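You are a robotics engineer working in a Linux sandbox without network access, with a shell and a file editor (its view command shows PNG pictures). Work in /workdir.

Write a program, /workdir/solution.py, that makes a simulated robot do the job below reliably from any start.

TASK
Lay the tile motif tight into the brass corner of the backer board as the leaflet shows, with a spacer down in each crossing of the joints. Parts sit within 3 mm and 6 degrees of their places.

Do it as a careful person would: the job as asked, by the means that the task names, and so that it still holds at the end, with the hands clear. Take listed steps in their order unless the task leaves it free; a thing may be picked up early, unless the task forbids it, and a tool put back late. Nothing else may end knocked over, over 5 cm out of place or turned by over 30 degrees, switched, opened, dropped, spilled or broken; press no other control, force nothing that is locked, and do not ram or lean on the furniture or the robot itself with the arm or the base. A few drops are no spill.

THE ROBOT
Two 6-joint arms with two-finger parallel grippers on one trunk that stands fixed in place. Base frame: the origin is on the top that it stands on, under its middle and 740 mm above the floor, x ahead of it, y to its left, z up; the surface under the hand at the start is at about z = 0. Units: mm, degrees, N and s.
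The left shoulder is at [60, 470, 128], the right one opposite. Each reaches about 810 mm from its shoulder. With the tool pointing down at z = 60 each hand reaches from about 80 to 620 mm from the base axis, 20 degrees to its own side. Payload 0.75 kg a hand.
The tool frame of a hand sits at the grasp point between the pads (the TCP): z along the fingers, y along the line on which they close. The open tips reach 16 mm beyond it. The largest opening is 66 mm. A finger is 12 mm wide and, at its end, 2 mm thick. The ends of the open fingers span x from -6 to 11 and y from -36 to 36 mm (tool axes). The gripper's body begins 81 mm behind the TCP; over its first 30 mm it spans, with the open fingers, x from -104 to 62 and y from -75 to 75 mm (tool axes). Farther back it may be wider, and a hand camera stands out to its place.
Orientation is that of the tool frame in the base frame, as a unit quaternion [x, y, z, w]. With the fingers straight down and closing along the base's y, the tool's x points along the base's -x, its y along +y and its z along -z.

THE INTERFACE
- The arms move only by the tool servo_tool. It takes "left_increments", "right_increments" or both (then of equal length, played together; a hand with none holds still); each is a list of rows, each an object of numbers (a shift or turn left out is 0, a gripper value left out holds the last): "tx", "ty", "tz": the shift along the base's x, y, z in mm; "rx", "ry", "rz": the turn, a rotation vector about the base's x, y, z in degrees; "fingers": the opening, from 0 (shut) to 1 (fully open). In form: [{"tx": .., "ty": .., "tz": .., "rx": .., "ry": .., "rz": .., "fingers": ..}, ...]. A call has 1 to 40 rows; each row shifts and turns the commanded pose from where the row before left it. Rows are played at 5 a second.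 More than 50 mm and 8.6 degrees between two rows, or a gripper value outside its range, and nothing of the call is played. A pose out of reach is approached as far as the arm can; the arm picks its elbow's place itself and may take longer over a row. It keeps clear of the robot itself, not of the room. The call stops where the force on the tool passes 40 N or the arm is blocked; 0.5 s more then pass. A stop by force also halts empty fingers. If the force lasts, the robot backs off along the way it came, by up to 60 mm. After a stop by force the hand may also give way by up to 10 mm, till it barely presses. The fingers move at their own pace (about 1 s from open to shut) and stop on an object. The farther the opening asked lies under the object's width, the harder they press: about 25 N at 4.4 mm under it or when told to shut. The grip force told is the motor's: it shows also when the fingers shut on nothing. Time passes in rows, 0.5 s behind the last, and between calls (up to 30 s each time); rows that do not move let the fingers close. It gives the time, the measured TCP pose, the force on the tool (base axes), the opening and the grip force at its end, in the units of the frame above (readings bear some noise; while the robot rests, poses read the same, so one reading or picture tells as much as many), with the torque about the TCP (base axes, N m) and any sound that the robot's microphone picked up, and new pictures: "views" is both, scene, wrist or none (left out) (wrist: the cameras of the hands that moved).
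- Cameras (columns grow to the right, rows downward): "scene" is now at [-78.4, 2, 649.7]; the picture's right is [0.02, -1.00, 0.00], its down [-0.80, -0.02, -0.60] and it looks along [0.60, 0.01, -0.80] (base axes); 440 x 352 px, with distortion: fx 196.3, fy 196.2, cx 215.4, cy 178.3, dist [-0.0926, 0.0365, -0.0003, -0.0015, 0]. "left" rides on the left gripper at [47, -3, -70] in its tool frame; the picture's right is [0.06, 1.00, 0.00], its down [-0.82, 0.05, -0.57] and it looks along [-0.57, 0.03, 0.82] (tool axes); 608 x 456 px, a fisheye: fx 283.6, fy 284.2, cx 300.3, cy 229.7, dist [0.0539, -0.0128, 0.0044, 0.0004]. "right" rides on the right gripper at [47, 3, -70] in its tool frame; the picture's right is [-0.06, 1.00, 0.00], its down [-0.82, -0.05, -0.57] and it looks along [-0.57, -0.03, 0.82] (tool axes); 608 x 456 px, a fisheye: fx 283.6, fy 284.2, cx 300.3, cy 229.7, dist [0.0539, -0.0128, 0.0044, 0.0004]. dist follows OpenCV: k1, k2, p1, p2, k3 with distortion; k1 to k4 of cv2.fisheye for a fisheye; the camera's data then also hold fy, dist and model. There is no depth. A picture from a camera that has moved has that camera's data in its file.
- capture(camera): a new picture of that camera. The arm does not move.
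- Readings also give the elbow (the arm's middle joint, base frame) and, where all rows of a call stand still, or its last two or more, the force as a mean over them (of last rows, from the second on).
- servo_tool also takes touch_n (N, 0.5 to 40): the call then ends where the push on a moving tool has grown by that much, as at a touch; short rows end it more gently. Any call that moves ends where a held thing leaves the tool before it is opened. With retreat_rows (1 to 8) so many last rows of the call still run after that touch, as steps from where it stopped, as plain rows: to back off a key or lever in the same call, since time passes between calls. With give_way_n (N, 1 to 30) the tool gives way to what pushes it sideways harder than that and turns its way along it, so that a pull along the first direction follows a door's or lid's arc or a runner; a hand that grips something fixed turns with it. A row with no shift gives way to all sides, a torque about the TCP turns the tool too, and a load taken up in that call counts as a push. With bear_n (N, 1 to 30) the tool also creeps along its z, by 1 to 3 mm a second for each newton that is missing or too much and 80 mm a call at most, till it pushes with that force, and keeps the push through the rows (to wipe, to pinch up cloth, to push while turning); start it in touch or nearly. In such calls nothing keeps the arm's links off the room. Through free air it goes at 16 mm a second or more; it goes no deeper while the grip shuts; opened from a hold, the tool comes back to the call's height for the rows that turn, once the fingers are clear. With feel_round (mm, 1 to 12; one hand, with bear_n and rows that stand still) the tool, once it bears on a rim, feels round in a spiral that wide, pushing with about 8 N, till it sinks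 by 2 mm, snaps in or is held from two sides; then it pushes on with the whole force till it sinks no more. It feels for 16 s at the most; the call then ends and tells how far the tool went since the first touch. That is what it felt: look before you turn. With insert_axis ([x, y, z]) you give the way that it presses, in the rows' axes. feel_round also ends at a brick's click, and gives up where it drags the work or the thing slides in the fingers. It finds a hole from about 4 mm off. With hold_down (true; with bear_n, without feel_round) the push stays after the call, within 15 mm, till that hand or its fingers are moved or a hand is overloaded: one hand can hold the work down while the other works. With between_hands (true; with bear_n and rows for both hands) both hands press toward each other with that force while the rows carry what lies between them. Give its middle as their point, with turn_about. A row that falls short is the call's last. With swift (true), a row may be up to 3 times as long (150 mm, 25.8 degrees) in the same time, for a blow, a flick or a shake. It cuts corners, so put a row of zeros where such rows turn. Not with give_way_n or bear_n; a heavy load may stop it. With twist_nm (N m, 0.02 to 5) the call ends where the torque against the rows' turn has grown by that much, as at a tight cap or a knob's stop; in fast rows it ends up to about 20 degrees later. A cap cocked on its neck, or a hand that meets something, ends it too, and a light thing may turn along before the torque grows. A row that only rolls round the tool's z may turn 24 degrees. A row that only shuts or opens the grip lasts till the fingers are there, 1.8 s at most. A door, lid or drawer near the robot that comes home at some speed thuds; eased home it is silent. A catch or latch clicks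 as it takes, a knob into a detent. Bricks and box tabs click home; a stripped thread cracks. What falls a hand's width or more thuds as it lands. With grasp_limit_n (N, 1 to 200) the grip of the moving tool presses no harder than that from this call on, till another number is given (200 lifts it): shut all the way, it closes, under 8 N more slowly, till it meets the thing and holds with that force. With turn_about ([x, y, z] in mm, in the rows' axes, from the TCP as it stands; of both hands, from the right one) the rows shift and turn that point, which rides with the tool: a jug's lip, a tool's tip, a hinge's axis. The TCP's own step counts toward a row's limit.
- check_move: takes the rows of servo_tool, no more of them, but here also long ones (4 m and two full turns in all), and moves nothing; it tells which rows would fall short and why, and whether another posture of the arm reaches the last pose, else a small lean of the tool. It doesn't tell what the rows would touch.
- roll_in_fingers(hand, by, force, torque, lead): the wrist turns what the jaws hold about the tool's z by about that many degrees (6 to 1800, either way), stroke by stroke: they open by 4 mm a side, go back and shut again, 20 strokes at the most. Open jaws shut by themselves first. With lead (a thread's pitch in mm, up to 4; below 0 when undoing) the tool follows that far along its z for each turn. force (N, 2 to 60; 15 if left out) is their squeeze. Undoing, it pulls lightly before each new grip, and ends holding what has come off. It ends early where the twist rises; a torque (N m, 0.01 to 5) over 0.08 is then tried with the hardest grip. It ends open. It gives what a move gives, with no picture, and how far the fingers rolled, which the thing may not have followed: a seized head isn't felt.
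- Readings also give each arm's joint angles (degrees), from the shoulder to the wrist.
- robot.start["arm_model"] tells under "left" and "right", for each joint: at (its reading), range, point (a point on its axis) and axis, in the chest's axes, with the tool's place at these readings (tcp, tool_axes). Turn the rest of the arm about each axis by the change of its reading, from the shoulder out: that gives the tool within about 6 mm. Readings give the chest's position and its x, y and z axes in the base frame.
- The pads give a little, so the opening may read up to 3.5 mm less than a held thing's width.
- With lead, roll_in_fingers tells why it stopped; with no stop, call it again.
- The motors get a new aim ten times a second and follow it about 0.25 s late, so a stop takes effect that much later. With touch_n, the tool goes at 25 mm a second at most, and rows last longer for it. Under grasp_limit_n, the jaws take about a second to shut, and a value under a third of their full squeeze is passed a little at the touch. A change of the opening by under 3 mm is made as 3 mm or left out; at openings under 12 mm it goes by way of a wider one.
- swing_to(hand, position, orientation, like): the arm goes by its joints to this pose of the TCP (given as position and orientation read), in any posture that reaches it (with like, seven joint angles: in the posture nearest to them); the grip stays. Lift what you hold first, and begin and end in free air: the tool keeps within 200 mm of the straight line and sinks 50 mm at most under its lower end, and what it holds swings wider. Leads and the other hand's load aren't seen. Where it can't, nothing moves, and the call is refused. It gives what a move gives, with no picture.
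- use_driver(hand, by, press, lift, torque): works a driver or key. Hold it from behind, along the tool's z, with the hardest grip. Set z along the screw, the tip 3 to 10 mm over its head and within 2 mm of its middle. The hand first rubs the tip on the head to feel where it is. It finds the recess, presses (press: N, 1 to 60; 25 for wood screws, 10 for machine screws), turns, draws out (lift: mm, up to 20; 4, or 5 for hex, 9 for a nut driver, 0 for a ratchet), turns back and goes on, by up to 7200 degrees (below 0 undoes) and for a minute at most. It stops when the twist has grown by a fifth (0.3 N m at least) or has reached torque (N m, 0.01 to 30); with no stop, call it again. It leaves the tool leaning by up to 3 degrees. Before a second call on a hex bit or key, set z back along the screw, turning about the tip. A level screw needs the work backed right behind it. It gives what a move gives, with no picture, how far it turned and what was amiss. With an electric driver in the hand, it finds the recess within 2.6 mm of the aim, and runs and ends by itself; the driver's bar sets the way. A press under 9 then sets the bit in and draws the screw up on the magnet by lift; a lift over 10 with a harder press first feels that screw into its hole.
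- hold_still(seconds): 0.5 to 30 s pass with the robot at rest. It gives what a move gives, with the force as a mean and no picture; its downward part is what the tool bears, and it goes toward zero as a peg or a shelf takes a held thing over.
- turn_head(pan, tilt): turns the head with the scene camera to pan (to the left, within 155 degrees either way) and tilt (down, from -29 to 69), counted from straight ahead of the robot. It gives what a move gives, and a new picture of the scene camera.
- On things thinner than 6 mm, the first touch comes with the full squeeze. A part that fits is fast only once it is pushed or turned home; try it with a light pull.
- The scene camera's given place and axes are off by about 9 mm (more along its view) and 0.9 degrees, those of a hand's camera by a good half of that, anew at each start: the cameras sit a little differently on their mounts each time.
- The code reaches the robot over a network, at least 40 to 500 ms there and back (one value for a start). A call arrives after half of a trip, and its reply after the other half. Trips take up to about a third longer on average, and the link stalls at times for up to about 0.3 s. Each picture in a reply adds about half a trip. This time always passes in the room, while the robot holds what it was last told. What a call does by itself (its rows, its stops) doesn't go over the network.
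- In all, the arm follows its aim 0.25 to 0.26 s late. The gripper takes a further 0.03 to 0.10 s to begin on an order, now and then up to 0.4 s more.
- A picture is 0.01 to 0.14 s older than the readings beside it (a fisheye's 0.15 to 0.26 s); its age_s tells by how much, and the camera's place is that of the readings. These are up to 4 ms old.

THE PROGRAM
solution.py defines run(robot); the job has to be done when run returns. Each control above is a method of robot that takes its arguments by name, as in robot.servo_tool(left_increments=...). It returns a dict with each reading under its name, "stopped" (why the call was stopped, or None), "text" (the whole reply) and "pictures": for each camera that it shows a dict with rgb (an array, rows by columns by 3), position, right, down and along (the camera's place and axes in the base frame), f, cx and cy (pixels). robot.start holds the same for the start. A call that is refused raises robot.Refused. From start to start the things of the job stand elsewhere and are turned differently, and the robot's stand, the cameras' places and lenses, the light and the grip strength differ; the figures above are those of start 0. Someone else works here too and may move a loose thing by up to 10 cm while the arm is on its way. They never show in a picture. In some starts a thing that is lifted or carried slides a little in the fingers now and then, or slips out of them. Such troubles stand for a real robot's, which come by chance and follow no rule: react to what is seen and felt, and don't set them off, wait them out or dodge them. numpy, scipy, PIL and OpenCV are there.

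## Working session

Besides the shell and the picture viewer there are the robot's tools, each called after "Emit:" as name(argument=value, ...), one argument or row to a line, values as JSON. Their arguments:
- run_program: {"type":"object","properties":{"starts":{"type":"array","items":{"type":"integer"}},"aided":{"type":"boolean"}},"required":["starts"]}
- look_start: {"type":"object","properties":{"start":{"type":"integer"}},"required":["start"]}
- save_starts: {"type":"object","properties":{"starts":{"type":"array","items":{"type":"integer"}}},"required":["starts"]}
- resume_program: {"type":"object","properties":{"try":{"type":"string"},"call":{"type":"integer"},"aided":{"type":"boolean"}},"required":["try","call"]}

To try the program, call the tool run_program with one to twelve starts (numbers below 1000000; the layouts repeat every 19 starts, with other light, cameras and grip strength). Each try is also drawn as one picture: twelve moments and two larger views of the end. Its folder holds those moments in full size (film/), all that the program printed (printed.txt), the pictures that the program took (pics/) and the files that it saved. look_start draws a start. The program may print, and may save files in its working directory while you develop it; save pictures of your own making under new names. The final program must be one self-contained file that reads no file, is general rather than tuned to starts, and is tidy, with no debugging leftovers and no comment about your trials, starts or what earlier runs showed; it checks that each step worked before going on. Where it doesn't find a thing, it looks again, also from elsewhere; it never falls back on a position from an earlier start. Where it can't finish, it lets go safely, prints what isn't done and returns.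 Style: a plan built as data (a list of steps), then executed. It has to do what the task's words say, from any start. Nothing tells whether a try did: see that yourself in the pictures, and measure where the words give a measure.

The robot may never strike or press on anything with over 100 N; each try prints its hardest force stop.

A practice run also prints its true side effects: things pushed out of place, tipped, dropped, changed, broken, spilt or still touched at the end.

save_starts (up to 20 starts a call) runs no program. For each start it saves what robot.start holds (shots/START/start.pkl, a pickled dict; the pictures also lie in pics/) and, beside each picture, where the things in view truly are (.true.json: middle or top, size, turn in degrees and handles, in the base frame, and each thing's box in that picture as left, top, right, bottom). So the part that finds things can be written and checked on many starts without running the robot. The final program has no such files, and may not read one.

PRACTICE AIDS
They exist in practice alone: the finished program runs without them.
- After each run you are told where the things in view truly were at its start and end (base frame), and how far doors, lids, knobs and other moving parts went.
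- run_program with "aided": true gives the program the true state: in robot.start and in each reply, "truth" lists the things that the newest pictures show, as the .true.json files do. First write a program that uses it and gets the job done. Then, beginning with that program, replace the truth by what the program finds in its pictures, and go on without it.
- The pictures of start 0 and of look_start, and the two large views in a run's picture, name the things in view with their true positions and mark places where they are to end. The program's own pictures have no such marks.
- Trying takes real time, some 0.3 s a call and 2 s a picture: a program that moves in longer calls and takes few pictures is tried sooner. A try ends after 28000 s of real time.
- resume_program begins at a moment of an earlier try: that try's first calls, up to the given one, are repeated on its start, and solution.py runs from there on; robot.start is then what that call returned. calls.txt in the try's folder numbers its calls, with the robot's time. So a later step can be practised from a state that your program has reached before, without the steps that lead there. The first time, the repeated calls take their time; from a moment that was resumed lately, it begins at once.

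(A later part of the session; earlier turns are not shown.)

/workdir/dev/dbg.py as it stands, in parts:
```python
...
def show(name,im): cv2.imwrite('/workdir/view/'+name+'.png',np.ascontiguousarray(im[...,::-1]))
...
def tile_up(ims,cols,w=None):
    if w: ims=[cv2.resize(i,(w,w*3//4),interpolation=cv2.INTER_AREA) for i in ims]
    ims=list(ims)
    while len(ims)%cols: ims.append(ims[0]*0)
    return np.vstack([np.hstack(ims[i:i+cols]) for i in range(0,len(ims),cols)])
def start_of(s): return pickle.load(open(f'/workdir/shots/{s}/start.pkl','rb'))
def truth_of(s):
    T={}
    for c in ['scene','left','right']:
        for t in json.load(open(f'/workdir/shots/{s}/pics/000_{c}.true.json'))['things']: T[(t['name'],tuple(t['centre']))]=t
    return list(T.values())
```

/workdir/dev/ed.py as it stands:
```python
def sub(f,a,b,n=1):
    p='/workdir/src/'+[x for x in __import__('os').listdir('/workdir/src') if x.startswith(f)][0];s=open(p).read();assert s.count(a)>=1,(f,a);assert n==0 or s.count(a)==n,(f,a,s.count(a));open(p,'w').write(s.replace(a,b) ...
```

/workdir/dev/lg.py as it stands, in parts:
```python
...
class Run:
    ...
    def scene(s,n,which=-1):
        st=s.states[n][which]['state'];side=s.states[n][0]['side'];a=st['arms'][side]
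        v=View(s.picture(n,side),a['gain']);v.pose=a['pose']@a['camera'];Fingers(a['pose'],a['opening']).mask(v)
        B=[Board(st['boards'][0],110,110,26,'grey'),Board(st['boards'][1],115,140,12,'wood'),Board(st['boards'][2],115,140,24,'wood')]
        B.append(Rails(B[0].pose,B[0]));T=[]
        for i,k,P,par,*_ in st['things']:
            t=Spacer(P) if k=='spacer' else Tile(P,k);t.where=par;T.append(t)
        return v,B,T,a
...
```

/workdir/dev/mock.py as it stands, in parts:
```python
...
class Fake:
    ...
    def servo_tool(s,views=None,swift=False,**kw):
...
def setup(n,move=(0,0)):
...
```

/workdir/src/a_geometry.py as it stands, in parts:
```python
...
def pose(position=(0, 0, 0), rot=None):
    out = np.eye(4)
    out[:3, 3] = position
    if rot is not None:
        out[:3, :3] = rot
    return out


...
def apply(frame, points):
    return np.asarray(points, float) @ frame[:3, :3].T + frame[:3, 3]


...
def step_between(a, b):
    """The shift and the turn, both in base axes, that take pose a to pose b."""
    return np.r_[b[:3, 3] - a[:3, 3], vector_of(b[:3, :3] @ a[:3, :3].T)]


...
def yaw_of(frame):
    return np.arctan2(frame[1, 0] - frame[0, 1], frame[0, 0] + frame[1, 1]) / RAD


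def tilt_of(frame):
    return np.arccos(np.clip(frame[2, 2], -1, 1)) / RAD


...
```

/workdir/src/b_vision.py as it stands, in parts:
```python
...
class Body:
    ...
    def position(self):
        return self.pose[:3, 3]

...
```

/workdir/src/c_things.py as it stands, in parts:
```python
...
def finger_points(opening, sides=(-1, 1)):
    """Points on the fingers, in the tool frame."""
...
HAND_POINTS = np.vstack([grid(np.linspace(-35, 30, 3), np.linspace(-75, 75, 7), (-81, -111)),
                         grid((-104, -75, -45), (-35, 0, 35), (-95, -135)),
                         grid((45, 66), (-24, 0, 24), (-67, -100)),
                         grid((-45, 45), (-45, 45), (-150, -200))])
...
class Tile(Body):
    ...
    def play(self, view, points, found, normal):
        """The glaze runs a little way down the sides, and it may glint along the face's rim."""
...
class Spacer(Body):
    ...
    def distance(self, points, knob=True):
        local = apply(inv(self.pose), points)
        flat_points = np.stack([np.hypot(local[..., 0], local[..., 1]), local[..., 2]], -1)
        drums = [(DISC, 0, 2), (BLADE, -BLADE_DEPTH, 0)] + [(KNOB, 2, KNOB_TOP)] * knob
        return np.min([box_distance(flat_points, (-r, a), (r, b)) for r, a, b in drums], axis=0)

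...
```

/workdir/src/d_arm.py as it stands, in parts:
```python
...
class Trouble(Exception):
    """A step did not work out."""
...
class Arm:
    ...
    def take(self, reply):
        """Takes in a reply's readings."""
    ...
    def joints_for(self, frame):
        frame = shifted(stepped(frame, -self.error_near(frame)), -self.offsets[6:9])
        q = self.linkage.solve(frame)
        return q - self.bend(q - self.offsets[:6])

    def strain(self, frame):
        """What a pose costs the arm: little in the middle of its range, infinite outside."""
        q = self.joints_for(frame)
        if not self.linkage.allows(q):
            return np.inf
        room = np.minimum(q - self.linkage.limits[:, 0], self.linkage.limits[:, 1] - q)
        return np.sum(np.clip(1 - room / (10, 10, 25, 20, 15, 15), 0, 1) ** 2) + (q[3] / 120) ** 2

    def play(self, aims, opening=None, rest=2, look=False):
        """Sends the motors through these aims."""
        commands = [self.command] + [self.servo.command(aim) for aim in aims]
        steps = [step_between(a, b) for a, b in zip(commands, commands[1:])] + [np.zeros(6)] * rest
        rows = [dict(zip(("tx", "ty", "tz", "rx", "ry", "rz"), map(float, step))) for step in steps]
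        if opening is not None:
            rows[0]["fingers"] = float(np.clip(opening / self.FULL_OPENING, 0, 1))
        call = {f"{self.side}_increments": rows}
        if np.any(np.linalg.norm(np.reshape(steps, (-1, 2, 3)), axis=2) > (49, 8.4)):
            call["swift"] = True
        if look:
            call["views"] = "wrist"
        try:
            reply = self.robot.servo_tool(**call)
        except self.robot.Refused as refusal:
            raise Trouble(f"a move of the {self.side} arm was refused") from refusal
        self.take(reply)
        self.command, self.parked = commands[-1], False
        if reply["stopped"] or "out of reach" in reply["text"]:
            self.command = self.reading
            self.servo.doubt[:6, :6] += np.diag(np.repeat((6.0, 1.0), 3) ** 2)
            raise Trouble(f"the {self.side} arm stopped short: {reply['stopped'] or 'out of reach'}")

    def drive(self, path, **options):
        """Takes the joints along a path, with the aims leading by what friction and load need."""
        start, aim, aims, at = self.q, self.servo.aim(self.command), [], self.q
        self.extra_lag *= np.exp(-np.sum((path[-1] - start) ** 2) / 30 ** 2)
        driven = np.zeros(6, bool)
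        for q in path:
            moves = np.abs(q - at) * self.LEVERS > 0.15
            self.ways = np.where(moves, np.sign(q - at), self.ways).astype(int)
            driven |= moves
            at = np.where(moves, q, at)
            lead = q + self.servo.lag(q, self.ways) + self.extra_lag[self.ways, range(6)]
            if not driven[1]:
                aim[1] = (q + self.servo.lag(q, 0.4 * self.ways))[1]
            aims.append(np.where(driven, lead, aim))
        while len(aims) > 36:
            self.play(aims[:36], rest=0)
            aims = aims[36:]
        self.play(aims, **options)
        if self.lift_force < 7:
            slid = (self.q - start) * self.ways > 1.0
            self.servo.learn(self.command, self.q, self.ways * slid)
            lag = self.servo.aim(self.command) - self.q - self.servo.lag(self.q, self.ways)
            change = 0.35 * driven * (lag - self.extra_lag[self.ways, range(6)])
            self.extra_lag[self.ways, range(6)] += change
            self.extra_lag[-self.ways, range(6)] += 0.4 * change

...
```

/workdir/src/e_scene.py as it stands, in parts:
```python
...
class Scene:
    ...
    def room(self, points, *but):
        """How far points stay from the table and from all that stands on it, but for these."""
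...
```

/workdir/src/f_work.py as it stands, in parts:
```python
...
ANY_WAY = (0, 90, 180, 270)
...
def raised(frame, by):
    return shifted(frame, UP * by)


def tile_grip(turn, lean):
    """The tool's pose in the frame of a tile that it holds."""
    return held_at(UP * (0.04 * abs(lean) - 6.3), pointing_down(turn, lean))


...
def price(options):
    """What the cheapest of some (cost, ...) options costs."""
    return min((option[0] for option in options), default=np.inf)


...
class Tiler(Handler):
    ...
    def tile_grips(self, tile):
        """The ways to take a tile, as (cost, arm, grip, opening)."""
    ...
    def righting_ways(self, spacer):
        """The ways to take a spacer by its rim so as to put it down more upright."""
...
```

```bash
cd /workdir; cat dev/mock.py dev/harness.py dev/lg.py dev/build.py dev/ed.py
```

```text
exec(open('/workdir/dev/dbg.py').read())
import time,traceback
class Fake:
    class Refused(Exception): pass
    def __init__(s,n):
        s.start=start_of(n);s.n=n;s.state={k:v for k,v in s.start.items() if k.startswith(('left_','right_'))};s.t=0;s.pics=0;s.calls=0
        s.sv={d:Servo(Linkage(s.start,d)) for d in('left','right')};s.cmd={d:reading(s.start,d) for d in s.sv};s.rng=np.random.default_rng(n)
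    def capture(s,camera): return s.start
    def servo_tool(s,views=None,swift=False,**kw):
        (k,rows),=kw.items();d=k.split('_')[0];assert 1<=len(rows)<=40,len(rows);s.calls+=1;s.t+=len(rows)*.2+.8;s.pics+=bool(views)
        q=np.array(s.state[d+'_joint angles'])[JOINTS];sv=s.sv[d]
        for r in rows:
            st=np.array([r[a] for a in('tx','ty','tz','rx','ry','rz')]);m=3 if swift else 1
            assert np.linalg.norm(st[:3])<50*m and np.linalg.norm(st[3:])<8.6*m,st
            s.cmd[d]=stepped(s.cmd[d],st);aim=sv.aim(s.cmd[d])
            q=np.clip(q,aim-sv.lag(q,np.ones(6)),aim-sv.lag(q,-np.ones(6)))
            q=np.clip(q,aim-sv.lag(q,np.ones(6)),aim-sv.lag(q,-np.ones(6)))
            if 'fingers' in r:
                o=r['fingers']*66;s.state[d+'_grip_force']=0
                if o==0: o=s.width-1;s.state[d+'_grip_force']=25
                s.state[d+'_opening']=o
        T=sv.linkage.tool(q);J=np.zeros(7);J[JOINTS]=q
        s.state.update({d+'_position':T[:3,3],d+'_orientation':Rotation.from_matrix(T[:3,:3]).as_quat(),d+'_joint angles':J})
        return dict(s.state,stopped=None,text='')
def setup(n,move=(0,0)):
    rb=Fake(n);w=Tiler(rb);sc=w.scene;T=truth_of(n);sc.find_boards(rb.start['pictures']['scene'])
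    for b,nm in zip(sc.boards,('backer board','tile parts board','spacer parts board')):
        t=[t for t in T if t['name']==nm]
        if t:b.pose=flat(*t[0]['centre'][:2],0,t[0]['yaw'])
    sc.backer.pose=shifted(sc.backer.pose,(*move,0))
    X=np.arange(68)[:,None]*5+300.;Y=np.arange(240)[None]*5-600.;sb=sc.boards[2].position;fx=527 if sb[0]>312 else 477;cy=np.round((sb[1]+240)/50)*50-(-15 if sb[1]>-250 else -15)
    sc.clutter.depths=np.minimum(X-fx,np.where(Y<cy-150,Y-(cy-150),999));sc.clutter.places=np.array([b.position[:2] for b in sc.boards])
    plain=sorted([t for t in T if t['name']=='plain tile'],key=lambda t:t['centre'][1]);kinds=['teal','blue']+list(rb.rng.permutation(['teal','blue','yellow']))
    for t in T:
        c=np.array(t['centre'])
        if t['name'].endswith(' tile'):
            R=rot_z(t['yaw'])
            if t['tilt']:
                b=sc.boards[1];l=apply(inv(b.pose),c)[:2];ax=np.argmax(abs(l)-b.corners[2]);o=yaw_of(b.pose)+90*ax+180*(l[ax]<0);R=rot_z(o)@rot_y(t['tilt'])@rot_z(t['yaw']-o)
            sc.things.append(Tile(pose(c+5*R[:,2],R),'corner' if 'corner' in t['name'] else kinds[plain.index(t)]))
        if t['name']=='tile spacer':
            R=rot_z(rb.rng.uniform(0,360))@rot_y(t['tilt'])@rot_z(45*(t['tilt']==44));sc.things.append(Spacer(pose(c-5*R[:,2],R)))
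    while not w.all_known():
        ks=[t.kind for t in sc.things]
        for k,m in(('corner',4),('teal',2),('blue',2),('yellow',1),('spacer',4)):
            if ks.count(k)<m:
                p=apply(sc.boards[2 if k=='spacer' else 1].pose,(*rb.rng.uniform(-90,90,2),0))
                if all(t.distance(p+UP*20)>45 for t in sc.things): sc.things.append(Spacer(pose(p+UP*24)) if k=='spacer' else Tile(pose(p+UP*22),k))
    def look(arm):
        if arm.held: arm.held.match=1
        for t in sc.things:t.seen=t.expected=50
        return 1
    def locate(v,t):
        if t.kind=='spacer' and 20<tilt_of(t.pose)<70: t.pose=resting(t.vertices,rot_z(np.arctan2(t.pose[1,2],t.pose[0,2])/RAD)@rot_y(54.5),*t.position[:2],sc.support(t.position))
        elif t.kind=='spacer' and 70<tilt_of(t.pose)<150: t.pose=resting(t.vertices,rot_z(np.arctan2(t.pose[1,2],t.pose[0,2])/RAD)@rot_y(116),*t.position[:2],sc.support(t.position))
        elif t.kind!='spacer' and tilt_of(t.pose)<9: t.pose=flat(*t.position[:2],sc.support(t.position-UP*0)+10 if sc.backer.within(t.position)<0 else 36,yaw_of(t.pose))
        return True
    sc.look=look;sc.locate=locate;sc.update=lambda v:None;w.is_down=lambda *a:True;sc.find_boards=lambda p:None
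    co=w.close_on
    def close_on(arm,thing,grip,width):
        rb.width=width;rb.notes.append('%s%s%d'%(arm.side[0],thing.kind[0],tilt_of(thing.pose)));co(arm,thing,grip,width)
    rb.notes=[];w.close_on=close_on
    return rb,w
if __name__=='__main__':
  for a in sys.argv[1:]:
    n,*mv=map(int,a.split(','));rb,w=setup(n,mv or (0,0));t0=time.time()
    for step in PLAN:
        try: step[1](w,*step[2])
        except Trouble as e: print('  ',step[0],e);break
    print(a,'sim %.0f s, %d calls, %d pics, cpu %.0f'%(rb.t,rb.calls,rb.pics,time.time()-t0),' '.join(rb.notes))


# ---- dev harness
import pickle, traceback, functools
LOG = []; STACK = []
def _strip(r):
    r = dict(r)
    if r.get("pictures"):
        r["pictures"] = {k: {a: b for a, b in p.items() if a != "rgb"} for k, p in r["pictures"].items()}
    return r
class Spy:
    def __init__(s, robot):
        s.robot = robot; s.start = robot.start; s.Refused = robot.Refused; s.n = 0
    def __getattr__(s, name):
        def call(**kw):
            r = getattr(s.robot, name)(**kw); s.n += 1
            LOG.append(dict(what="call", n=s.n, name=name, kw=kw, r=_strip(r), stack=list(STACK)))
            return r
        return call
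def _state(sc):
    return dict(clutter=sc.clutter and (sc.clutter.depths, sc.clutter.places), slots={id(t): t.slot for t in sc.things}, boards=[b.pose for b in sc.boards], shares=[(b.seen, b.expected) for b in sc.fixtures],
                things=[(id(t), t.kind, t.pose, "loose" if t.parent is None else "backer" if t.parent is sc.backer else t.parent.side, t.seen, t.expected, t.match) for t in sc.things],
                arms={a.side: dict(pose=a.pose, camera=a.camera, opening=a.opening, offsets=a.offsets.copy(), gain=a.gain, push_error=a.push_error, q=a.q, parked=a.parked, held_width=a.held_width) for a in sc.arms})
def _trace(cls, name, snap=False):
    f = getattr(cls, name)
    @functools.wraps(f)
    def g(self, *a, **k):
        STACK.append(name + "".join(" %s" % (x,) for x in a if isinstance(x, (tuple, int, np.integer))))
        try:
            return f(self, *a, **k)
        except Exception as e:
            if not getattr(e, "logged", 0):
                if not isinstance(e, Trouble):
                    e = Trouble("BUG " + traceback.format_exc()[-500:])
                e.logged = 1; LOG.append(dict(what="trouble", n=SPY.n, text=str(e), stack=list(STACK)))
            raise e
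        finally:
            if snap:
                LOG.append(dict(what=name, n=SPY.n, stack=list(STACK), side=a[0].side if name == "look" else None, state=_state(getattr(self, "scene", self))))
            STACK.pop()
    setattr(cls, name, g)
for _n in ("look", "locate", "update", "find_boards"): _trace(Scene, _n, True)
for _c in (Handler, Tiler):
  for _n in [n for n in vars(_c) if not n.startswith("_") and n not in ("cost", "wanted", "lies", "landing", "seat", "seatings", "check_hold", "skew", "bring") and callable(vars(_c)[n]) and not isinstance(vars(_c)[n], staticmethod)]:
    _trace(_c, _n, _n in ("lay_tile", "set_spacer", "close_up", "is_down", "inspect"))
PLAN = [(a, getattr(Tiler, b.__name__, b), c) for a, b, c in PLAN]
_run = run
def run(robot):
    global SPY
    SPY = Spy(robot)
    try:
        _run(SPY)
    except Exception:
        print(traceback.format_exc()[-700:])
    pickle.dump(dict(start=_strip(robot.start), log=LOG), open("log.pkl", "wb"))
exec(open('/workdir/dev/dbg.py').read())
import os
class Run:
    def __init__(s,name):
        s.dir=glob.glob('/workdir/runs/'+name.replace(':','_start'))[0];D=pickle.load(open(s.dir+'/log.pkl','rb'));s.start=D['start'];s.log=D['log']
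        s.calls={l['n']:l for l in s.log if l['what']=='call'};s.states={}
        for l in s.log:
            if 'state' in l: s.states.setdefault(l['n'],[]).append(l)
        s.files=dict(zip([n for n,l in s.calls.items() if l['r'].get('pictures')],sorted(f for f in glob.glob(s.dir+'/pics/*.png') if '/000_' not in f)))
    def picture(s,n,side):
        p=dict((s.calls[n]['r'] if n else s.start)['pictures'][side]);p['rgb']=cv2.imread(s.files[n] if n else f'{s.dir}/pics/000_{side}.png')[...,::-1];return p
    def scene(s,n,which=-1):
        st=s.states[n][which]['state'];side=s.states[n][0]['side'];a=st['arms'][side]
        v=View(s.picture(n,side),a['gain']);v.pose=a['pose']@a['camera'];Fingers(a['pose'],a['opening']).mask(v)
        B=[Board(st['boards'][0],110,110,26,'grey'),Board(st['boards'][1],115,140,12,'wood'),Board(st['boards'][2],115,140,24,'wood')]
        B.append(Rails(B[0].pose,B[0]));T=[]
        for i,k,P,par,*_ in st['things']:
            t=Spacer(P) if k=='spacer' else Tile(P,k);t.where=par;T.append(t)
        return v,B,T,a
    def image(s,n,z=1,crop=None,raw=False,which=-1):
        v,B,T,a=s.scene(n,which);im=cv2.resize(np.clip(v.rgb,0,255).astype('uint8'),None,fx=z,fy=z,interpolation=cv2.INTER_CUBIC)
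        held=[t for t in T if t.where in('left','right')]
        for b in ([] if raw else held+B+[t for t in T if t not in held]):
            P,uv,nr,c,nm=edge_samples(v,b,[] if b in held else [x for x in B+T if x not in held])
            if b in held: b.mask(v,4) if 0 else None
            o,w=match_edges(v,uv,nr,c,2)
            for p,oo,ww in zip(uv,o,w): cv2.circle(im,tuple((((p+.5)*z-.5)*16).astype(int)),13,(0,255,0) if ww>.3 and abs(oo)<1.2 else (255,0,255),-1,cv2.LINE_AA,4)
            if b in held: b.mask(v,4)
        if crop:
            c=(v.project(apply(a['pose'],TIP))*z).astype(int);h=int(crop*z);im=cv2.copyMakeBorder(im,h,h,h,h,0)[c[1]+h//4:c[1]+2*h-h//4,c[0]:c[0]+2*h]
        im=im[::-1,::-1].copy();cv2.putText(im,'%s %d %s'%(s.dir.split('/')[-1],n,'>'.join(x.split()[0] for x in s.calls[n]['stack'][-3:])),(3,14),0,.45,(255,255,0),1);return im
    def trace(s,a,b):
        for l in s.log:
            if not a<=l['n']<=b: continue
            if l['what']=='trouble': print('   !!',l['text'])
            if l['what']=='call' and l['name']=='servo_tool':
                d=[k for k in l['kw'] if 'incr' in k][0].split('_')[0];r=l['r'];x=''
                if l['n'] in s.states:
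                    st=s.states[l['n']][-1]['state'];Bi=inv(st['boards'][0]);x='tip'+fmt(apply(Bi@st['arms'][d]['pose'],TIP))+' B%d/%d'%tuple(np.add(st['shares'][0],st['shares'][3]))
                    tip=apply(st['arms'][d]['pose'],TIP);T=sorted(st['things'],key=lambda t:(t[3]!=d,np.linalg.norm(t[2][:3,3]-tip)))[:1]
                    for i,k,P,par,se,ex,m in T:
                        Q=Bi@P;x+=' %s/%s%s y%.1f t%.1f %d/%d'%(k[:2],par[0],fmt(Q[:3,3]),wrap(yaw_of(Q),90),tilt_of(Q),se,ex)+(' m%.2f'%m if k=='spacer' else '')
                print(l['n'],d[0],'>'.join(y.split()[0][:9] for y in l['stack'][-1:]),'r%d'%len(l['kw'][d+'_increments']),'o%.1f'%r[d+'_opening'],'g%.0f'%r[d+'_grip_force'],'F%s'%fmt(r[d+'_wrist_force'],0),x)
    def troubles(s):
        return [(l['n'],'>'.join(l['stack']),l['text']) for l in s.log if l['what']=='trouble']
def fmt(v,d=1): return '('+' '.join('%.*f'%(d,x) for x in v)+')'
if __name__=='__main__':
    cmd,*A=sys.argv[1:]
    if cmd=='tr': Run(A[0]).trace(int(A[1]),int(A[2]))
    if cmd=='tb':
        for d in sorted(glob.glob('/workdir/runs/%s_start*'%A[0])):
            for t in Run(d.split('/')[-1]).troubles(): print(d.split('start')[1],*t)
    if cmd in('im','crop','raw','rawcrop'):
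        ims=[]
        for a in A:
            run,ns=a.split('@');R=Run(run)
            ims+=[R.image(int(n),*((2,100) if 'crop' in cmd else (1,None)),raw='raw' in cmd) for n in ns.split(',')]
        show('a',tile_up(ims,min(len(ims),3 if 'crop' in cmd else 2)))
import sys,glob
src=''.join(open(f).read() for f in sorted(glob.glob('/workdir/src/[a-z]_*.py')))
for extra in sys.argv[1:]: src+=open('/workdir/dev/'+extra+'.py').read()
compile(src,'solution.py','exec');open('/workdir/solution.py','w').write(src);print(src.count('\n'),'lines')
def sub(f,a,b,n=1):
    p='/workdir/src/'+[x for x in __import__('os').listdir('/workdir/src') if x.startswith(f)][0];s=open(p).read();assert s.count(a)>=1,(f,a);assert n==0 or s.count(a)==n,(f,a,s.count(a));open(p,'w').write(s.replace(a,b))
```

```bash
cd /workdir; cat dev/dbg.py; cat dev/q5.py; ls runs; ls shots | head -50
```

```text
import sys,glob,pickle,json
for f in sorted(glob.glob('/workdir/src/[a-z]_*.py')): exec(compile(open(f).read(),f,'exec'))
np.set_printoptions(precision=2,suppress=True,linewidth=220,floatmode='fixed',sign=' ')
def show(name,im): cv2.imwrite('/workdir/view/'+name+'.png',np.ascontiguousarray(im[...,::-1]))
def reading(r,s): return pose(r[s+'_position'],Rotation.from_quat(r[s+'_orientation']).as_matrix())
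def draw(view,bodies,z=1,blockers=(),text='',turn=None,mask=False):
    im=np.clip(view.rgb,0,255)
    if mask: im=im*(1-.4*view.hidden[...,None])+np.array([60,0,60])*view.hidden[...,None]
    im=cv2.resize(im.astype('uint8'),None,fx=z,fy=z,interpolation=cv2.INTER_CUBIC)
    for b in bodies:
        if not b.lines(np.array([1.,2,300])): continue
        P,uv,n,c,nm=edge_samples(view,b,[*bodies,*blockers])
        if not len(P):continue
        o,w=match_edges(view,uv,n,c,2)
        for p,oo,ww in zip(uv,o,w):
            cv2.circle(im,tuple((((p+.5)*z-.5)*16).astype(int)),14,(0,255,0) if ww>.3 and abs(oo)<1.2 else (255,0,0),-1,cv2.LINE_AA,4)
    if view.fisheye if turn is None else turn: im=im[::-1,::-1].copy()
    cv2.putText(im,text,(3,14),0,.5,(255,255,0),1)
    return im
def tile_up(ims,cols,w=None):
    if w: ims=[cv2.resize(i,(w,w*3//4),interpolation=cv2.INTER_AREA) for i in ims]
    ims=list(ims)
    while len(ims)%cols: ims.append(ims[0]*0)
    return np.vstack([np.hstack(ims[i:i+cols]) for i in range(0,len(ims),cols)])
def start_of(s): return pickle.load(open(f'/workdir/shots/{s}/start.pkl','rb'))
def truth_of(s):
    T={}
    for c in ['scene','left','right']:
        for t in json.load(open(f'/workdir/shots/{s}/pics/000_{c}.true.json'))['things']: T[(t['name'],tuple(t['centre']))]=t
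    return list(T.values())
exec(open('/workdir/dev/lg.py').read().split('if __name__')[0])
ims=[]
for r in sys.argv[1:]:
    R=Run(r);n=[n for n,l in R.calls.items() if l['name']=='capture'][0]
    class Rb: start=dict(R.start,pictures={d:R.picture(0,d) for d in('left','right')})
    sc=Scene(Rb);p=R.picture(n,'scene');sc.find_boards(p);v=View(p)
    im=cv2.resize(np.clip(v.rgb,0,255).astype('uint8'),None,fx=2,fy=2,interpolation=cv2.INTER_CUBIC)
    P=grid(np.arange(300,750,2.5),np.arange(-600,600,5.),[0.]);d=sc.clutter.depth(P)
    for uv in v.project(P[(d>0)&(d<6)]): cv2.circle(im,tuple((uv*2+.5).astype(int)),1,(255,0,255),-1)
    ims.append(im[150:480,80:780])
    front=lambda y:P[(P[:,1]==y)&(d>0)][:,0].min(initial=999)
    print(r,fmt(sc.backer.position[:2]),[front(y) for y in(-100,0,100,250,400)])
show('a',tile_up(ims,2))
002_start1
003_start0
004_start5
005_start13
005_start4
005_start8
006_start1
006_start11
006_start12
006_start16
006_start2
006_start3
006_start6
007_start1
007_start11
007_start16
007_start2
007_start3
007_start6
008_start0
008_start1
008_start10
008_start6
0
1
10
11
12
13
14
15
16
17
18
2
3
4
5
6
7
8
9
```

```bash
cd /workdir; python3 - <<'E'
exec(open('/workdir/dev/ed.py').read())
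sub('d','''        steps = [step_between(a, b) for a, b in zip(commands, commands[1:])] + [np.zeros(6)] * rest
        rows = [dict(zip(("tx", "ty", "tz", "rx", "ry", "rz"), map(float, step))) for step in steps]
        if opening is not None:
            rows[0]["fingers"] = float(np.clip(opening / self.FULL_OPENING, 0, 1))
        call = {f"{self.side}_increments": rows}
        if np.any(np.linalg.norm(np.reshape(steps, (-1, 2, 3)), axis=2) > (49, 8.4)):
            call["swift"] = True
        if look:
            call["views"] = "wrist"
        try:
            reply = self.robot.servo_tool(**call)
        except self.robot.Refused as refusal:
            raise Trouble(f"a move of the {self.side} arm was refused") from refusal
        self.take(reply)
        self.command, self.parked = commands[-1], False
        if reply["stopped"]''','''        steps = []
        for step in map(step_between, commands, commands[1:]):
            parts = int(np.linalg.norm(step[3:]) / 20) + 1
            steps += [step / parts] * parts
        steps += [np.zeros(6)] * rest
        self.command, self.parked = commands[-1], False
        for first in range(0, len(steps), 40):
            self.send(steps[first:first + 40], opening, look and first + 40 >= len(steps))

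    def send(self, steps, opening, look):
        rows = [dict(zip(("tx", "ty", "tz", "rx", "ry", "rz"), map(float, step))) for step in steps]
        if opening is not None:
            rows[0]["fingers"] = float(np.clip(opening / self.FULL_OPENING, 0, 1))
        call = {f"{self.side}_increments": rows}
        if np.any(np.linalg.norm(np.reshape(steps, (-1, 2, 3)), axis=2) > (49, 8.4)):
            call["swift"] = True
        if look:
            call["views"] = "wrist"
        reply = self.robot.servo_tool(**call)
        self.take(reply)
        if reply["stopped"]''')
sub('d','''        while len(aims) > 36:
            self.play(aims[:36], rest=0)
            aims = aims[36:]
''','')
E
cat > dev/m1.py <<'E'
exec(open('/workdir/dev/mock.py').read().split("if __name__")[0])
def fmt(v,d=1): return '('+' '.join('%.*f'%(d,x) for x in v)+')'
def why(w,arm,frame,points,*but):
    q=arm.joints_for(frame)
    if not np.isfinite(arm.strain(frame)+arm.strain(raised(frame,40))): return 'reach'+fmt(q,0)
    sc=w.scene
    return 'body %.0f (cl %.0f) tips %.1f (cl %.0f)'%(sc.room(apply(frame,HAND_POINTS)),sc.clutter.distance(apply(frame,HAND_POINTS)).min(),sc.room(apply(frame,points),*but),sc.clutter.distance(apply(frame,points)).min())
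for a in sys.argv[1:]:
    n,*mv=map(int,a.split(','));rb,w=setup(n,mv or (0,0))
    print(n,[fmt(b.position[:2],0)+'%.0f'%yaw_of(b.pose) for b in w.scene.boards],'front',300+5*np.argmax(w.scene.clutter.depths[:,130]>0))
    for t in w.scene.things:
        if t.kind!='spacer':
            g=w.tile_grips(t);print(t.kind,fmt(t.position,0),'yaw %.0f tilt %.0f'%(yaw_of(t.pose),tilt_of(t.pose)),len(g),'%.1f'%price(g))
            if not g:
                for arm,way,lean in itertools.product(w.arms,ANY_WAY,(0,24,-24)):
                    x=why(w,arm,t.pose@tile_grip(way,lean),finger_points(56),t)
                    if 'reach' not in x or arm.linkage.sign*t.position[1]<0: print('    ',arm.side,way,lean,x)
        else:
            print('sp',fmt(t.position,0),'tilt %.0f'%tilt_of(t.pose),'axis',fmt(t.pose[:3,2]),'right %.1f'%price(w.righting_ways(t)))
E
python3 dev/m1.py 2 13 18
```

```text
2 ['(340 -15)-90', '(350 245)-90', '(309 -321)-72'] front 480
corner (440 200 22) yaw -90 tilt 0 2 0.8
blue (457 275 22) yaw 123 tilt 0 0 inf
     left 0 0 body -43 (cl -43) tips -58.0 (cl -58)
     left 0 24 body -79 (cl -79) tips -78.0 (cl -78)
     left 0 -24 body -17 (cl -17) tips -43.0 (cl -43)
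     left 90 0 body -44 (cl -44) tips -43.0 (cl -43)
     left 90 24 body -88 (cl -88) tips -74.7 (cl -75)
     left 90 -24 body 2 (cl 2) tips -23.0 (cl -23)
     left 180 0 body -48 (cl -48) tips -63.0 (cl -63)
     left 180 24 body -21 (cl -21) tips -44.8 (cl -45)
     left 180 -24 body -108 (cl -108) tips -89.0 (cl -89)
     left 270 0 body -56 (cl -56) tips -53.0 (cl -53)
     left 270 24 body 1 (cl 1) tips -28.0 (cl -28)
     left 270 -24 body -136 (cl -136) tips -89.0 (cl -89)
corner (262 372 19) yaw -43 tilt 15 20 0.1
yellow (319 168 22) yaw -132 tilt 0 15 0.0
teal (248 268 22) yaw 150 tilt 0 19 0.0
blue (218 -266 34) yaw -72 tilt 0 20 0.0
corner (220 143 22) yaw -51 tilt 0 20 0.0
teal (266 -418 34) yaw -72 tilt 0 15 0.0
corner (242 -342 34) yaw 18 tilt 0 19 0.0
sp (324 -263 24) tilt 0 axis (0.0 0.0 1.0) right inf
sp (355 -359 24) tilt 0 axis (0.0 0.0 1.0) right inf
sp (401 -239 24) tilt 0 axis (0.0 0.0 1.0) right inf
sp (475 -422 9) tilt 44 axis (-0.6 -0.4 0.7) right 0.2
13 ['(340 85)-90', '(354 353)-92', '(289 -205)-86'] front 480
corner (452 270 22) yaw 43 tilt 0 0 inf
     left 0 0 body -47 (cl -47) tips -53.0 (cl -53)
     left 0 24 body -3 (cl -3) tips -31.3 (cl -31)
     left 0 -24 body -122 (cl -122) tips -84.5 (cl -85)
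     left 90 0 body -35 (cl -35) tips -48.0 (cl -48)
     left 90 24 body -75 (cl -75) tips -74.7 (cl -75)
     left 90 -24 body -4 (cl -4) tips -28.0 (cl -28)
     left 180 0 body -39 (cl -39) tips -48.0 (cl -48)
     left 180 24 body -78 (cl -78) tips -73.0 (cl -73)
     left 180 -24 body 1 (cl 1) tips -28.0 (cl -28)
     left 270 0 body -43 (cl -43) tips -53.0 (cl -53)
     left 270 24 body -8 (cl -8) tips -33.0 (cl -33)
     left 270 -24 body -118 (cl -118) tips -84.5 (cl -85)
blue (467 389 22) yaw -159 tilt 0 0 inf
     left 0 0 body -57 (cl -57) tips -48.0 (cl -48)
     left 0 24 body -103 (cl -103) tips -78.0 (cl -78)
     left 0 -24 body -2 (cl -2) tips -23.0 (cl -23)
     left 90 0 body -57 (cl -57) tips -73.0 (cl -73)
     left 90 24 body -43 (cl -43) tips -58.3 (cl -58)
     left 90 -24 body -93 (cl -93) tips -89.0 (cl -89)
     left 180 0 body -70 (cl -70) tips -53.0 (cl -53)
     left 180 24 body 6 (cl 6) tips -28.0 (cl -28)
     left 180 -24 body -154 (cl -154) tips -93.5 (cl -94)
     left 270 0 body -52 (cl -52) tips -68.0 (cl -68)
     left 270 24 body -84 (cl -84) tips -83.7 (cl -84)
     left 270 -24 body -44 (cl -44) tips -57.7 (cl -58)
corner (356 334 22) yaw -154 tilt 0 16 0.0
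yellow (348 250 22) yaw -113 tilt 0 16 0.0
teal (295 440 22) yaw 77 tilt 0 16 0.0
blue (214 -131 34) yaw -86 tilt 0 22 0.0
corner (227 307 22) yaw 72 tilt 0 20 0.0
teal (225 -290 34) yaw -86 tilt 0 20 0.0
corner (219 -210 34) yaw 4 tilt 0 20 0.0
sp (317 -153 24) tilt 0 axis (0.0 0.0 1.0) right inf
sp (324 -253 24) tilt 0 axis (0.0 0.0 1.0) right inf
sp (445 -159 9) tilt 44 axis (-0.0 0.7 0.7) right inf
sp (404 -248 24) tilt 0 axis (0.0 0.0 1.0) right inf
18 ['(303 76)-176', '(350 345)-90', '(273 -207)-82'] front 480
corner (383 248 22) yaw -172 tilt 0 13 0.2
yellow (370 443 22) yaw 170 tilt 0 12 0.1
corner (262 458 22) yaw -57 tilt 0 20 0.0
teal (238 369 22) yaw 7 tilt 0 20 0.0
blue (455 472 19) yaw -65 tilt 16 0 inf
     left 0 0 body -54 (cl -54) tips -62.5 (cl -62)
     left 0 24 body -49 (cl -49) tips -50.1 (cl -50)
     left 0 -24 body -80 (cl -80) tips -80.7 (cl -81)
     left 90 0 body -67 (cl -67) tips -46.2 (cl -46)
     left 90 24 body 13 (cl 13) tips -18.0 (cl -18)
     left 90 -24 body -143 (cl -143) tips -81.5 (cl -82)
     left 180 0 body -52 (cl -52) tips -60.8 (cl -61)
     left 180 24 body -74 (cl -74) tips -74.1 (cl -74)
     left 180 -24 body -48 (cl -48) tips -48.0 (cl -48)
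     left 270 0 reach(-9 18 107 19 59 -174)
     left 270 24 reach(-11 34 85 20 89 -174)
     left 270 -24 body 3 (cl 3) tips -13.0 (cl -13)
blue (192 -138 34) yaw -82 tilt 0 21 0.0
corner (239 294 22) yaw 64 tilt 0 19 0.0
teal (215 -296 34) yaw -82 tilt 0 20 0.0
corner (204 -217 34) yaw 8 tilt 0 20 0.0
sp (297 -153 24) tilt 0 axis (0.0 0.0 1.0) right inf
sp (312 -252 24) tilt 0 axis (0.0 0.0 1.0) right inf
sp (377 -141 24) tilt 0 axis (0.0 0.0 1.0) right inf
sp (507 -250 12) tilt 116 axis (-0.6 -0.7 -0.4) right 1.1
```

```bash
cd /workdir; cat > dev/m2.py <<'E'
exec(open('/workdir/dev/dbg.py').read())
for n in range(19):
    T=truth_of(n);print(n,[(t['name'][:9],np.round(t['centre']).astype(int).tolist(),round(t['yaw'])) for t in T if not t['name'].endswith(('tile','spacer'))])
ims=[cv2.resize(start_of(n)['pictures']['scene']['rgb'][60:260,20:420,:3],None,fx=1.7,fy=1.7,interpolation=cv2.INTER_CUBIC) for n in (2,13,18,4,7,12)]
show('a',tile_up(ims,2))
E
python3 dev/m2.py
```

```text
0 [('backer bo', [302, -24, 18], -179), ('spacer pa', [335, -270, 12], -89), ('tile part', [332, 258, 6], -90)]
1 [('backer bo', [354, -21, 18], -89), ('spacer pa', [326, -283, 12], -96), ('tile part', [348, 243, 6], -88)]
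2 [('backer bo', [340, -15, 18], -90), ('spacer pa', [309, -321, 12], -72), ('tile part', [350, 245, 6], -90)]
3 [('backer bo', [306, 43, 18], -95), ('spacer pa', [289, -223, 12], -88), ('tile part', [300, 295, 6], -90)]
4 [('backer bo', [318, -81, 18], -89), ('spacer pa', [350, -325, 12], -90), ('tile part', [344, 202, 6], -94)]
5 [('backer bo', [322, -6, 18], -87), ('spacer pa', [292, -289, 12], -79), ('tile part', [350, 245, 6], -90)]
6 [('backer bo', [278, 23, 18], -179), ('spacer pa', [283, -224, 12], -88), ('tile part', [300, 295, 6], -90)]
7 [('backer bo', [369, -18, 18], -89), ('tile part', [350, 245, 6], -90), ('spacer pa', [331, -301, 12], -85)]
8 [('backer bo', [347, 47, 18], 91), ('tile part', [333, 294, 6], -88), ('spacer pa', [350, -225, 12], -90)]Traceback (most recent call last):
  File "/workdir/dev/m2.py", line 3, in <module>
    T=truth_of(n);print(n,[(t['name'][:9],np.round(t['centre']).astype(int).tolist(),round(t['yaw'])) for t in T if not t['name'].endswith(('tile','spacer'))])
                                                                                           ~^^^^^^^
KeyError: 'yaw'
```

View /workdir/view/a.png

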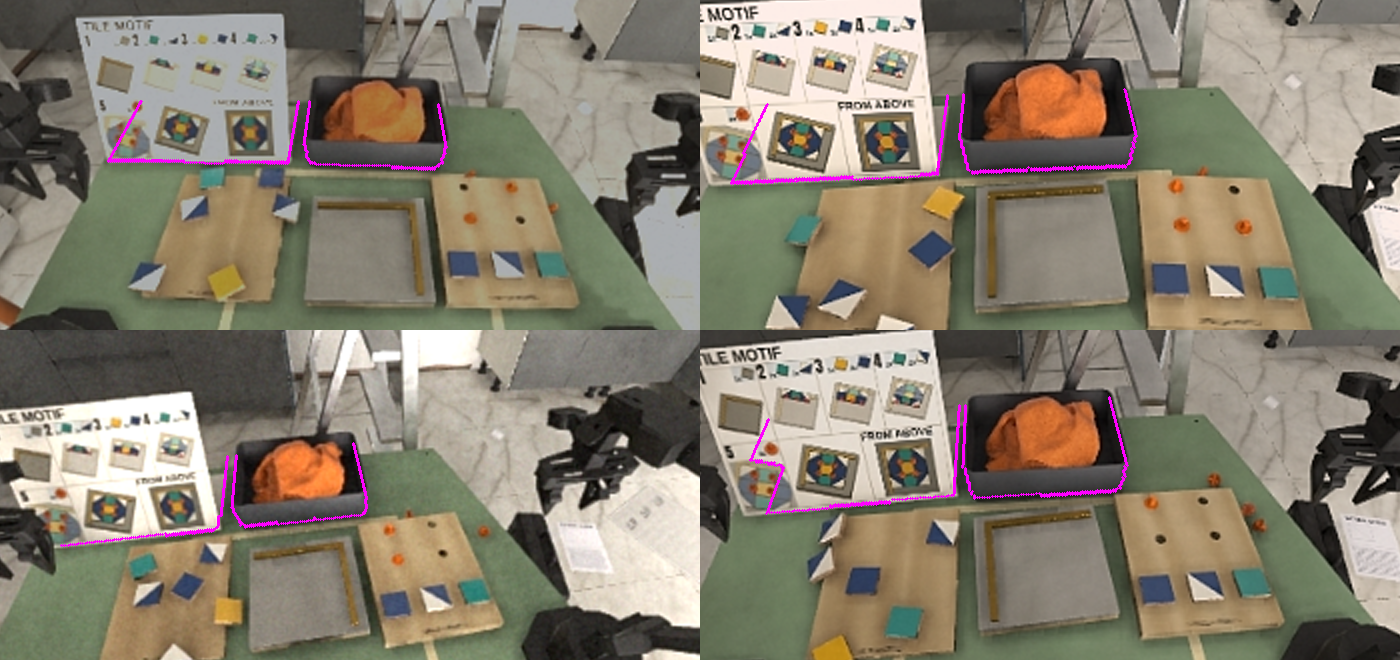

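```bash
cd /workdir; sed -i "s/round(t\['yaw'\])/round(t.get('yaw',0))/" dev/m2.py; python3 dev/m2.py | tail -11
```

```text
8 [('backer bo', [347, 47, 18], 91), ('tile part', [333, 294, 6], -88), ('spacer pa', [350, -225, 12], -90)]
9 [('backer bo', [286, 28, 18], -94), ('spacer pa', [300, -225, 12], -90), ('orange t-', [574, 9, 50], 0)]
10 [('backer bo', [302, -13, 18], -86), ('tile part', [299, 246, 6], -89), ('spacer pa', [300, -275, 12], -90)]
11 [('backer bo', [314, 18, 18], -89), ('spacer pa', [300, -225, 12], -90), ('tile part', [300, 295, 6], -90)]
12 [('backer bo', [298, 19, 18], -89), ('spacer pa', [350, -225, 12], -90), ('orange t-', [624, 9, 50], 0)]
13 [('backer bo', [340, 85, 18], -90), ('spacer pa', [289, -205, 12], -86), ('tile part', [354, 353, 6], -92)]
14 [('backer bo', [340, -15, 18], -90), ('spacer pa', [350, -275, 12], -90), ('tile part', [350, 245, 6], -90)]
15 [('backer bo', [240, -23, 18], -91), ('tile part', [307, 254, 6], -89), ('spacer pa', [350, -275, 12], -90)]
16 [('backer bo', [348, -20, 18], -93), ('spacer pa', [323, -296, 12], -95), ('tile part', [334, 252, 6], -94)]
17 [('backer bo', [372, -21, 18], -93), ('spacer pa', [335, -266, 12], -90), ('tile part', [322, 235, 6], -94)]
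18 [('backer bo', [303, 76, 18], -176), ('spacer pa', [273, -207, 12], -82), ('tile part', [350, 345, 6], -90)]
```

View /workdir/view/a.png

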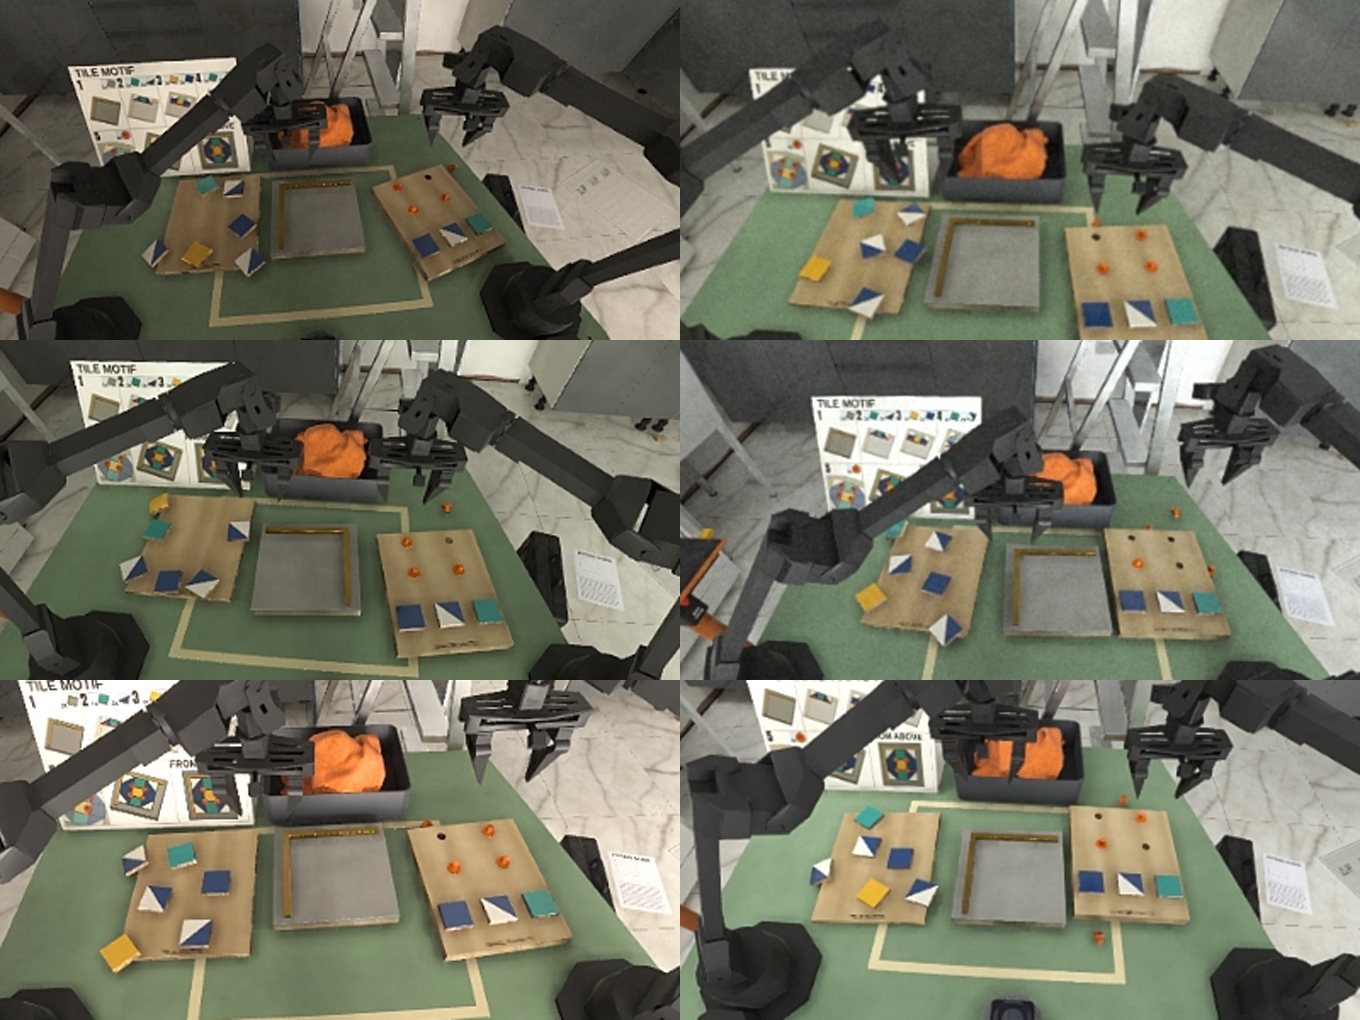

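```bash
cd /workdir; python3 - <<'E'
p='dev/mock.py';s=open(p).read()
s=s.replace("fx=527 if sb[0]>312 else 477;cy=np.round((sb[1]+240)/50)*50-(-15 if sb[1]>-250 else -15)","tb=sc.boards[1].position;fx=527 if max(sb[0],tb[0])>312 else 477;cy={4:-91,13:59,18:59}.get(n,9 if tb[1]>275 else -41)")
open(p,'w').write(s)
E
(python3 dev/mock.py 0 1 2 3 4 5 6 7 8 > /tmp/a.txt 2>&1 &  python3 dev/mock.py 9 10 11 12 13 14 15 16 17 18 > /tmp/b.txt 2>&1; wait); cat /tmp/a.txt /tmp/b.txt
```

```text
0 sim 589 s, 305 calls, 190 pics, cpu 8 rc0 rt0 lc29 rb0 ly0 lb0 lc0 lt0 lc0 rs0 rs0 rs54 rs54
1 sim 595 s, 305 calls, 190 pics, cpu 9 lc19 rt0 rc0 lb0 ly17 rb0 lc0 lt0 lc0 rs0 rs0 rs0 rs54
2 sim 592 s, 305 calls, 190 pics, cpu 9 lc0 rt0 rc0 lb0 ly0 rb0 lc0 lt0 lc14 rs54 rs0 rs0 rs0
3 sim 591 s, 307 calls, 191 pics, cpu 10 lc0 lt19 rc0 lb21 ly0 rb0 lc0 rt0 lc0 ls0 rs0 rs0 rs0
   set spacer 4 no hand can right a spacer
4 sim 531 s, 262 calls, 164 pics, cpu 10 lc0 rt0 rc0 lb22 ly0 rb0 lc0 lt0 rc0 rs0 rs0 rs116 rs54
5 sim 634 s, 325 calls, 204 pics, cpu 12 lc18 lt15 rc0 lb0 ly0 rb0 lc0 rt0 lc0 rs0 rs0 rs0 rs180 rs116 rs54
6 sim 602 s, 314 calls, 197 pics, cpu 11 rc0 rt0 lc0 lb0 ly0 rb0 lc18 lt25 lc0 rs54 rs0 rs0 rs116 rs54
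   set spacer 4 no hand can right a spacer
7 sim 513 s, 251 calls, 158 pics, cpu 9 lc0 rt0 rc0 lb0 ly0 rb0 lc0 lt0 lc15 rs0 rs0 rs0
8 sim 608 s, 313 calls, 196 pics, cpu 9 rc0 rt0 lc0 rb0 ly0 lb0 lc0 lt0 lc18 rs54 rs0 rs54 rs116 rs54
   lay the corner tile in row 1, column 1 a corner tile does not lie as it did
9 sim 33 s, 11 calls, 9 pics, cpu 1 
10 sim 667 s, 335 calls, 211 pics, cpu 12 lc18 rt0 rc0 lb0 ly0 rb0 lc25 lt0 lc0 rs0 rs116 rs54 rs116 rs54 rs116 rs54
11 sim 617 s, 316 calls, 197 pics, cpu 10 lc18 lt0 rc0 lb0 ly18 rb0 lc0 rt0 lc0 rs0 rs0 rs0 rs116 rs54
   lay the corner tile in row 3, column 1 a corner tile does not lie as it did
12 sim 295 s, 149 calls, 94 pics, cpu 5 lc19 lt0 rc0 lb0 ly0 rb0
13 sim 583 s, 303 calls, 189 pics, cpu 9 lc0 lt0 lc0 lb0 ly0 rb0 lc0 rt0 rc0 rs0 rs0 rs0 rs54
14 sim 592 s, 305 calls, 190 pics, cpu 10 lc0 lt19 rc0 lb18 ly0 rb0 lc0 rt0 lc19 rs0 rs0 rs0 rs0
15 sim 606 s, 313 calls, 197 pics, cpu 11 lc0 rt0 rc0 lb0 ly0 rb0 lc0 lt0 lc0 rs0 rs0 rs0 rs116 rs54
16 sim 597 s, 305 calls, 190 pics, cpu 11 lc0 rt0 rc0 lb0 ly0 rb0 lc0 lt0 lc0 rs0 rs0 rs0 rs0
17 sim 617 s, 314 calls, 196 pics, cpu 9 lc0 rt0 rc0 lb18 ly0 rb0 lc0 lt0 lc15 rs0 rs0 rs54 rs116 rs54
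18 sim 615 s, 315 calls, 196 pics, cpu 10 lc0 rt0 rc0 lb15 ly0 rb0 lc0 lt0 lc0 ls0 ls0 rs0 rs116 rs54
```

```bash
cd /workdir; python3 dev/m1.py 4 7 9 12 | grep -v "^     "
```

```text
4 ['(318 -81)-89', '(344 202)-94', '(350 -325)-90'] front 530
corner (434 198 22) yaw -17 tilt 0 12 0.2
blue (470 317 20) yaw 85 tilt 23 2 3.5
corner (359 275 22) yaw -81 tilt 0 19 0.0
teal (313 181 22) yaw 75 tilt 0 20 0.0
yellow (270 319 22) yaw 136 tilt 0 17 0.0
blue (280 -245 34) yaw -90 tilt 0 20 0.0
corner (204 142 22) yaw -42 tilt 0 22 0.0
teal (280 -405 34) yaw -90 tilt 0 19 0.0
corner (280 -325 34) yaw 0 tilt 0 20 0.0
sp (382 -275 24) tilt 0 axis (0.0 0.0 1.0) right inf
sp (381 -453 7) tilt 0 axis (0.0 0.0 1.0) right 0.1
sp (567 -424 12) tilt 116 axis (0.8 0.4 -0.4) right 3.8
sp (506 -330 9) tilt 44 axis (-0.5 -0.4 0.7) right inf
7 ['(369 -18)-89', '(350 245)-90', '(331 -301)-85'] front 530
corner (421 373 19) yaw -158 tilt 16 13 0.1
yellow (425 277 22) yaw -73 tilt 0 14 0.1
corner (325 309 22) yaw -10 tilt 0 20 0.0
teal (355 200 22) yaw -90 tilt 0 19 0.0
blue (219 351 22) yaw -49 tilt 0 18 0.0
blue (255 -227 34) yaw -85 tilt 0 20 0.0
corner (250 224 22) yaw -92 tilt 0 20 0.0
teal (268 -387 34) yaw -85 tilt 0 19 0.0
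corner (262 -307 34) yaw 5 tilt 0 20 0.0
sp (359 -249 24) tilt 0 axis (0.0 0.0 1.0) right inf
sp (367 -348 24) tilt 0 axis (0.0 0.0 1.0) right inf
sp (480 -223 9) tilt 44 axis (-0.2 0.7 0.7) right inf
sp (447 -341 24) tilt 0 axis (0.0 0.0 1.0) right inf
9 ['(286 28)-94', '(314 316)90', '(300 -225)-90'] front 530
corner (387 232 22) yaw 82 tilt 0 18 0.0
blue (314 419 20) yaw -36 tilt 17 17 0.1
corner (286 327 22) yaw -178 tilt 0 20 0.0
yellow (301 224 22) yaw 91 tilt 0 20 0.0
teal (168 317 22) yaw -101 tilt 0 20 0.0
blue (230 -145 34) yaw -90 tilt 0 22 0.0
corner (203 197 22) yaw -35 tilt 0 20 0.0
teal (230 -305 34) yaw -90 tilt 0 20 0.0
corner (230 -225 34) yaw 0 tilt 0 20 0.0
sp (165 -357 10) tilt 53 axis (-0.2 0.8 0.6) right 0.6
sp (471 -209 12) tilt 116 axis (-0.7 -0.5 -0.4) right 3.1
sp (306 -353 9) tilt 44 axis (0.1 -0.7 0.7) right 0.3
sp (453 -336 7) tilt 0 axis (0.0 0.0 1.0) right 0.1
12 ['(298 19)-89', '(315 321)92', '(350 -225)-90'] front 530
corner (349 339 22) yaw -4 tilt 0 20 0.0
teal (431 358 22) yaw 152 tilt 0 12 0.2
corner (242 195 22) yaw 73 tilt 0 20 0.0
blue (322 258 22) yaw -87 tilt 0 20 0.0
yellow (234 295 22) yaw 154 tilt 0 19 0.0
blue (280 -145 34) yaw -90 tilt 0 22 0.0
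corner (280 424 20) yaw -167 tilt 20 5 0.6
teal (280 -305 34) yaw -90 tilt 0 20 0.0
corner (280 -225 34) yaw 0 tilt 0 20 0.0
sp (382 -175 24) tilt 0 axis (0.0 0.0 1.0) right inf
sp (167 -162 12) tilt 116 axis (0.3 0.8 -0.4) right 1.8
sp (530 -248 9) tilt 44 axis (0.3 0.6 0.7) right 0.2
sp (462 -275 24) tilt 0 axis (0.0 0.0 1.0) right inf
```

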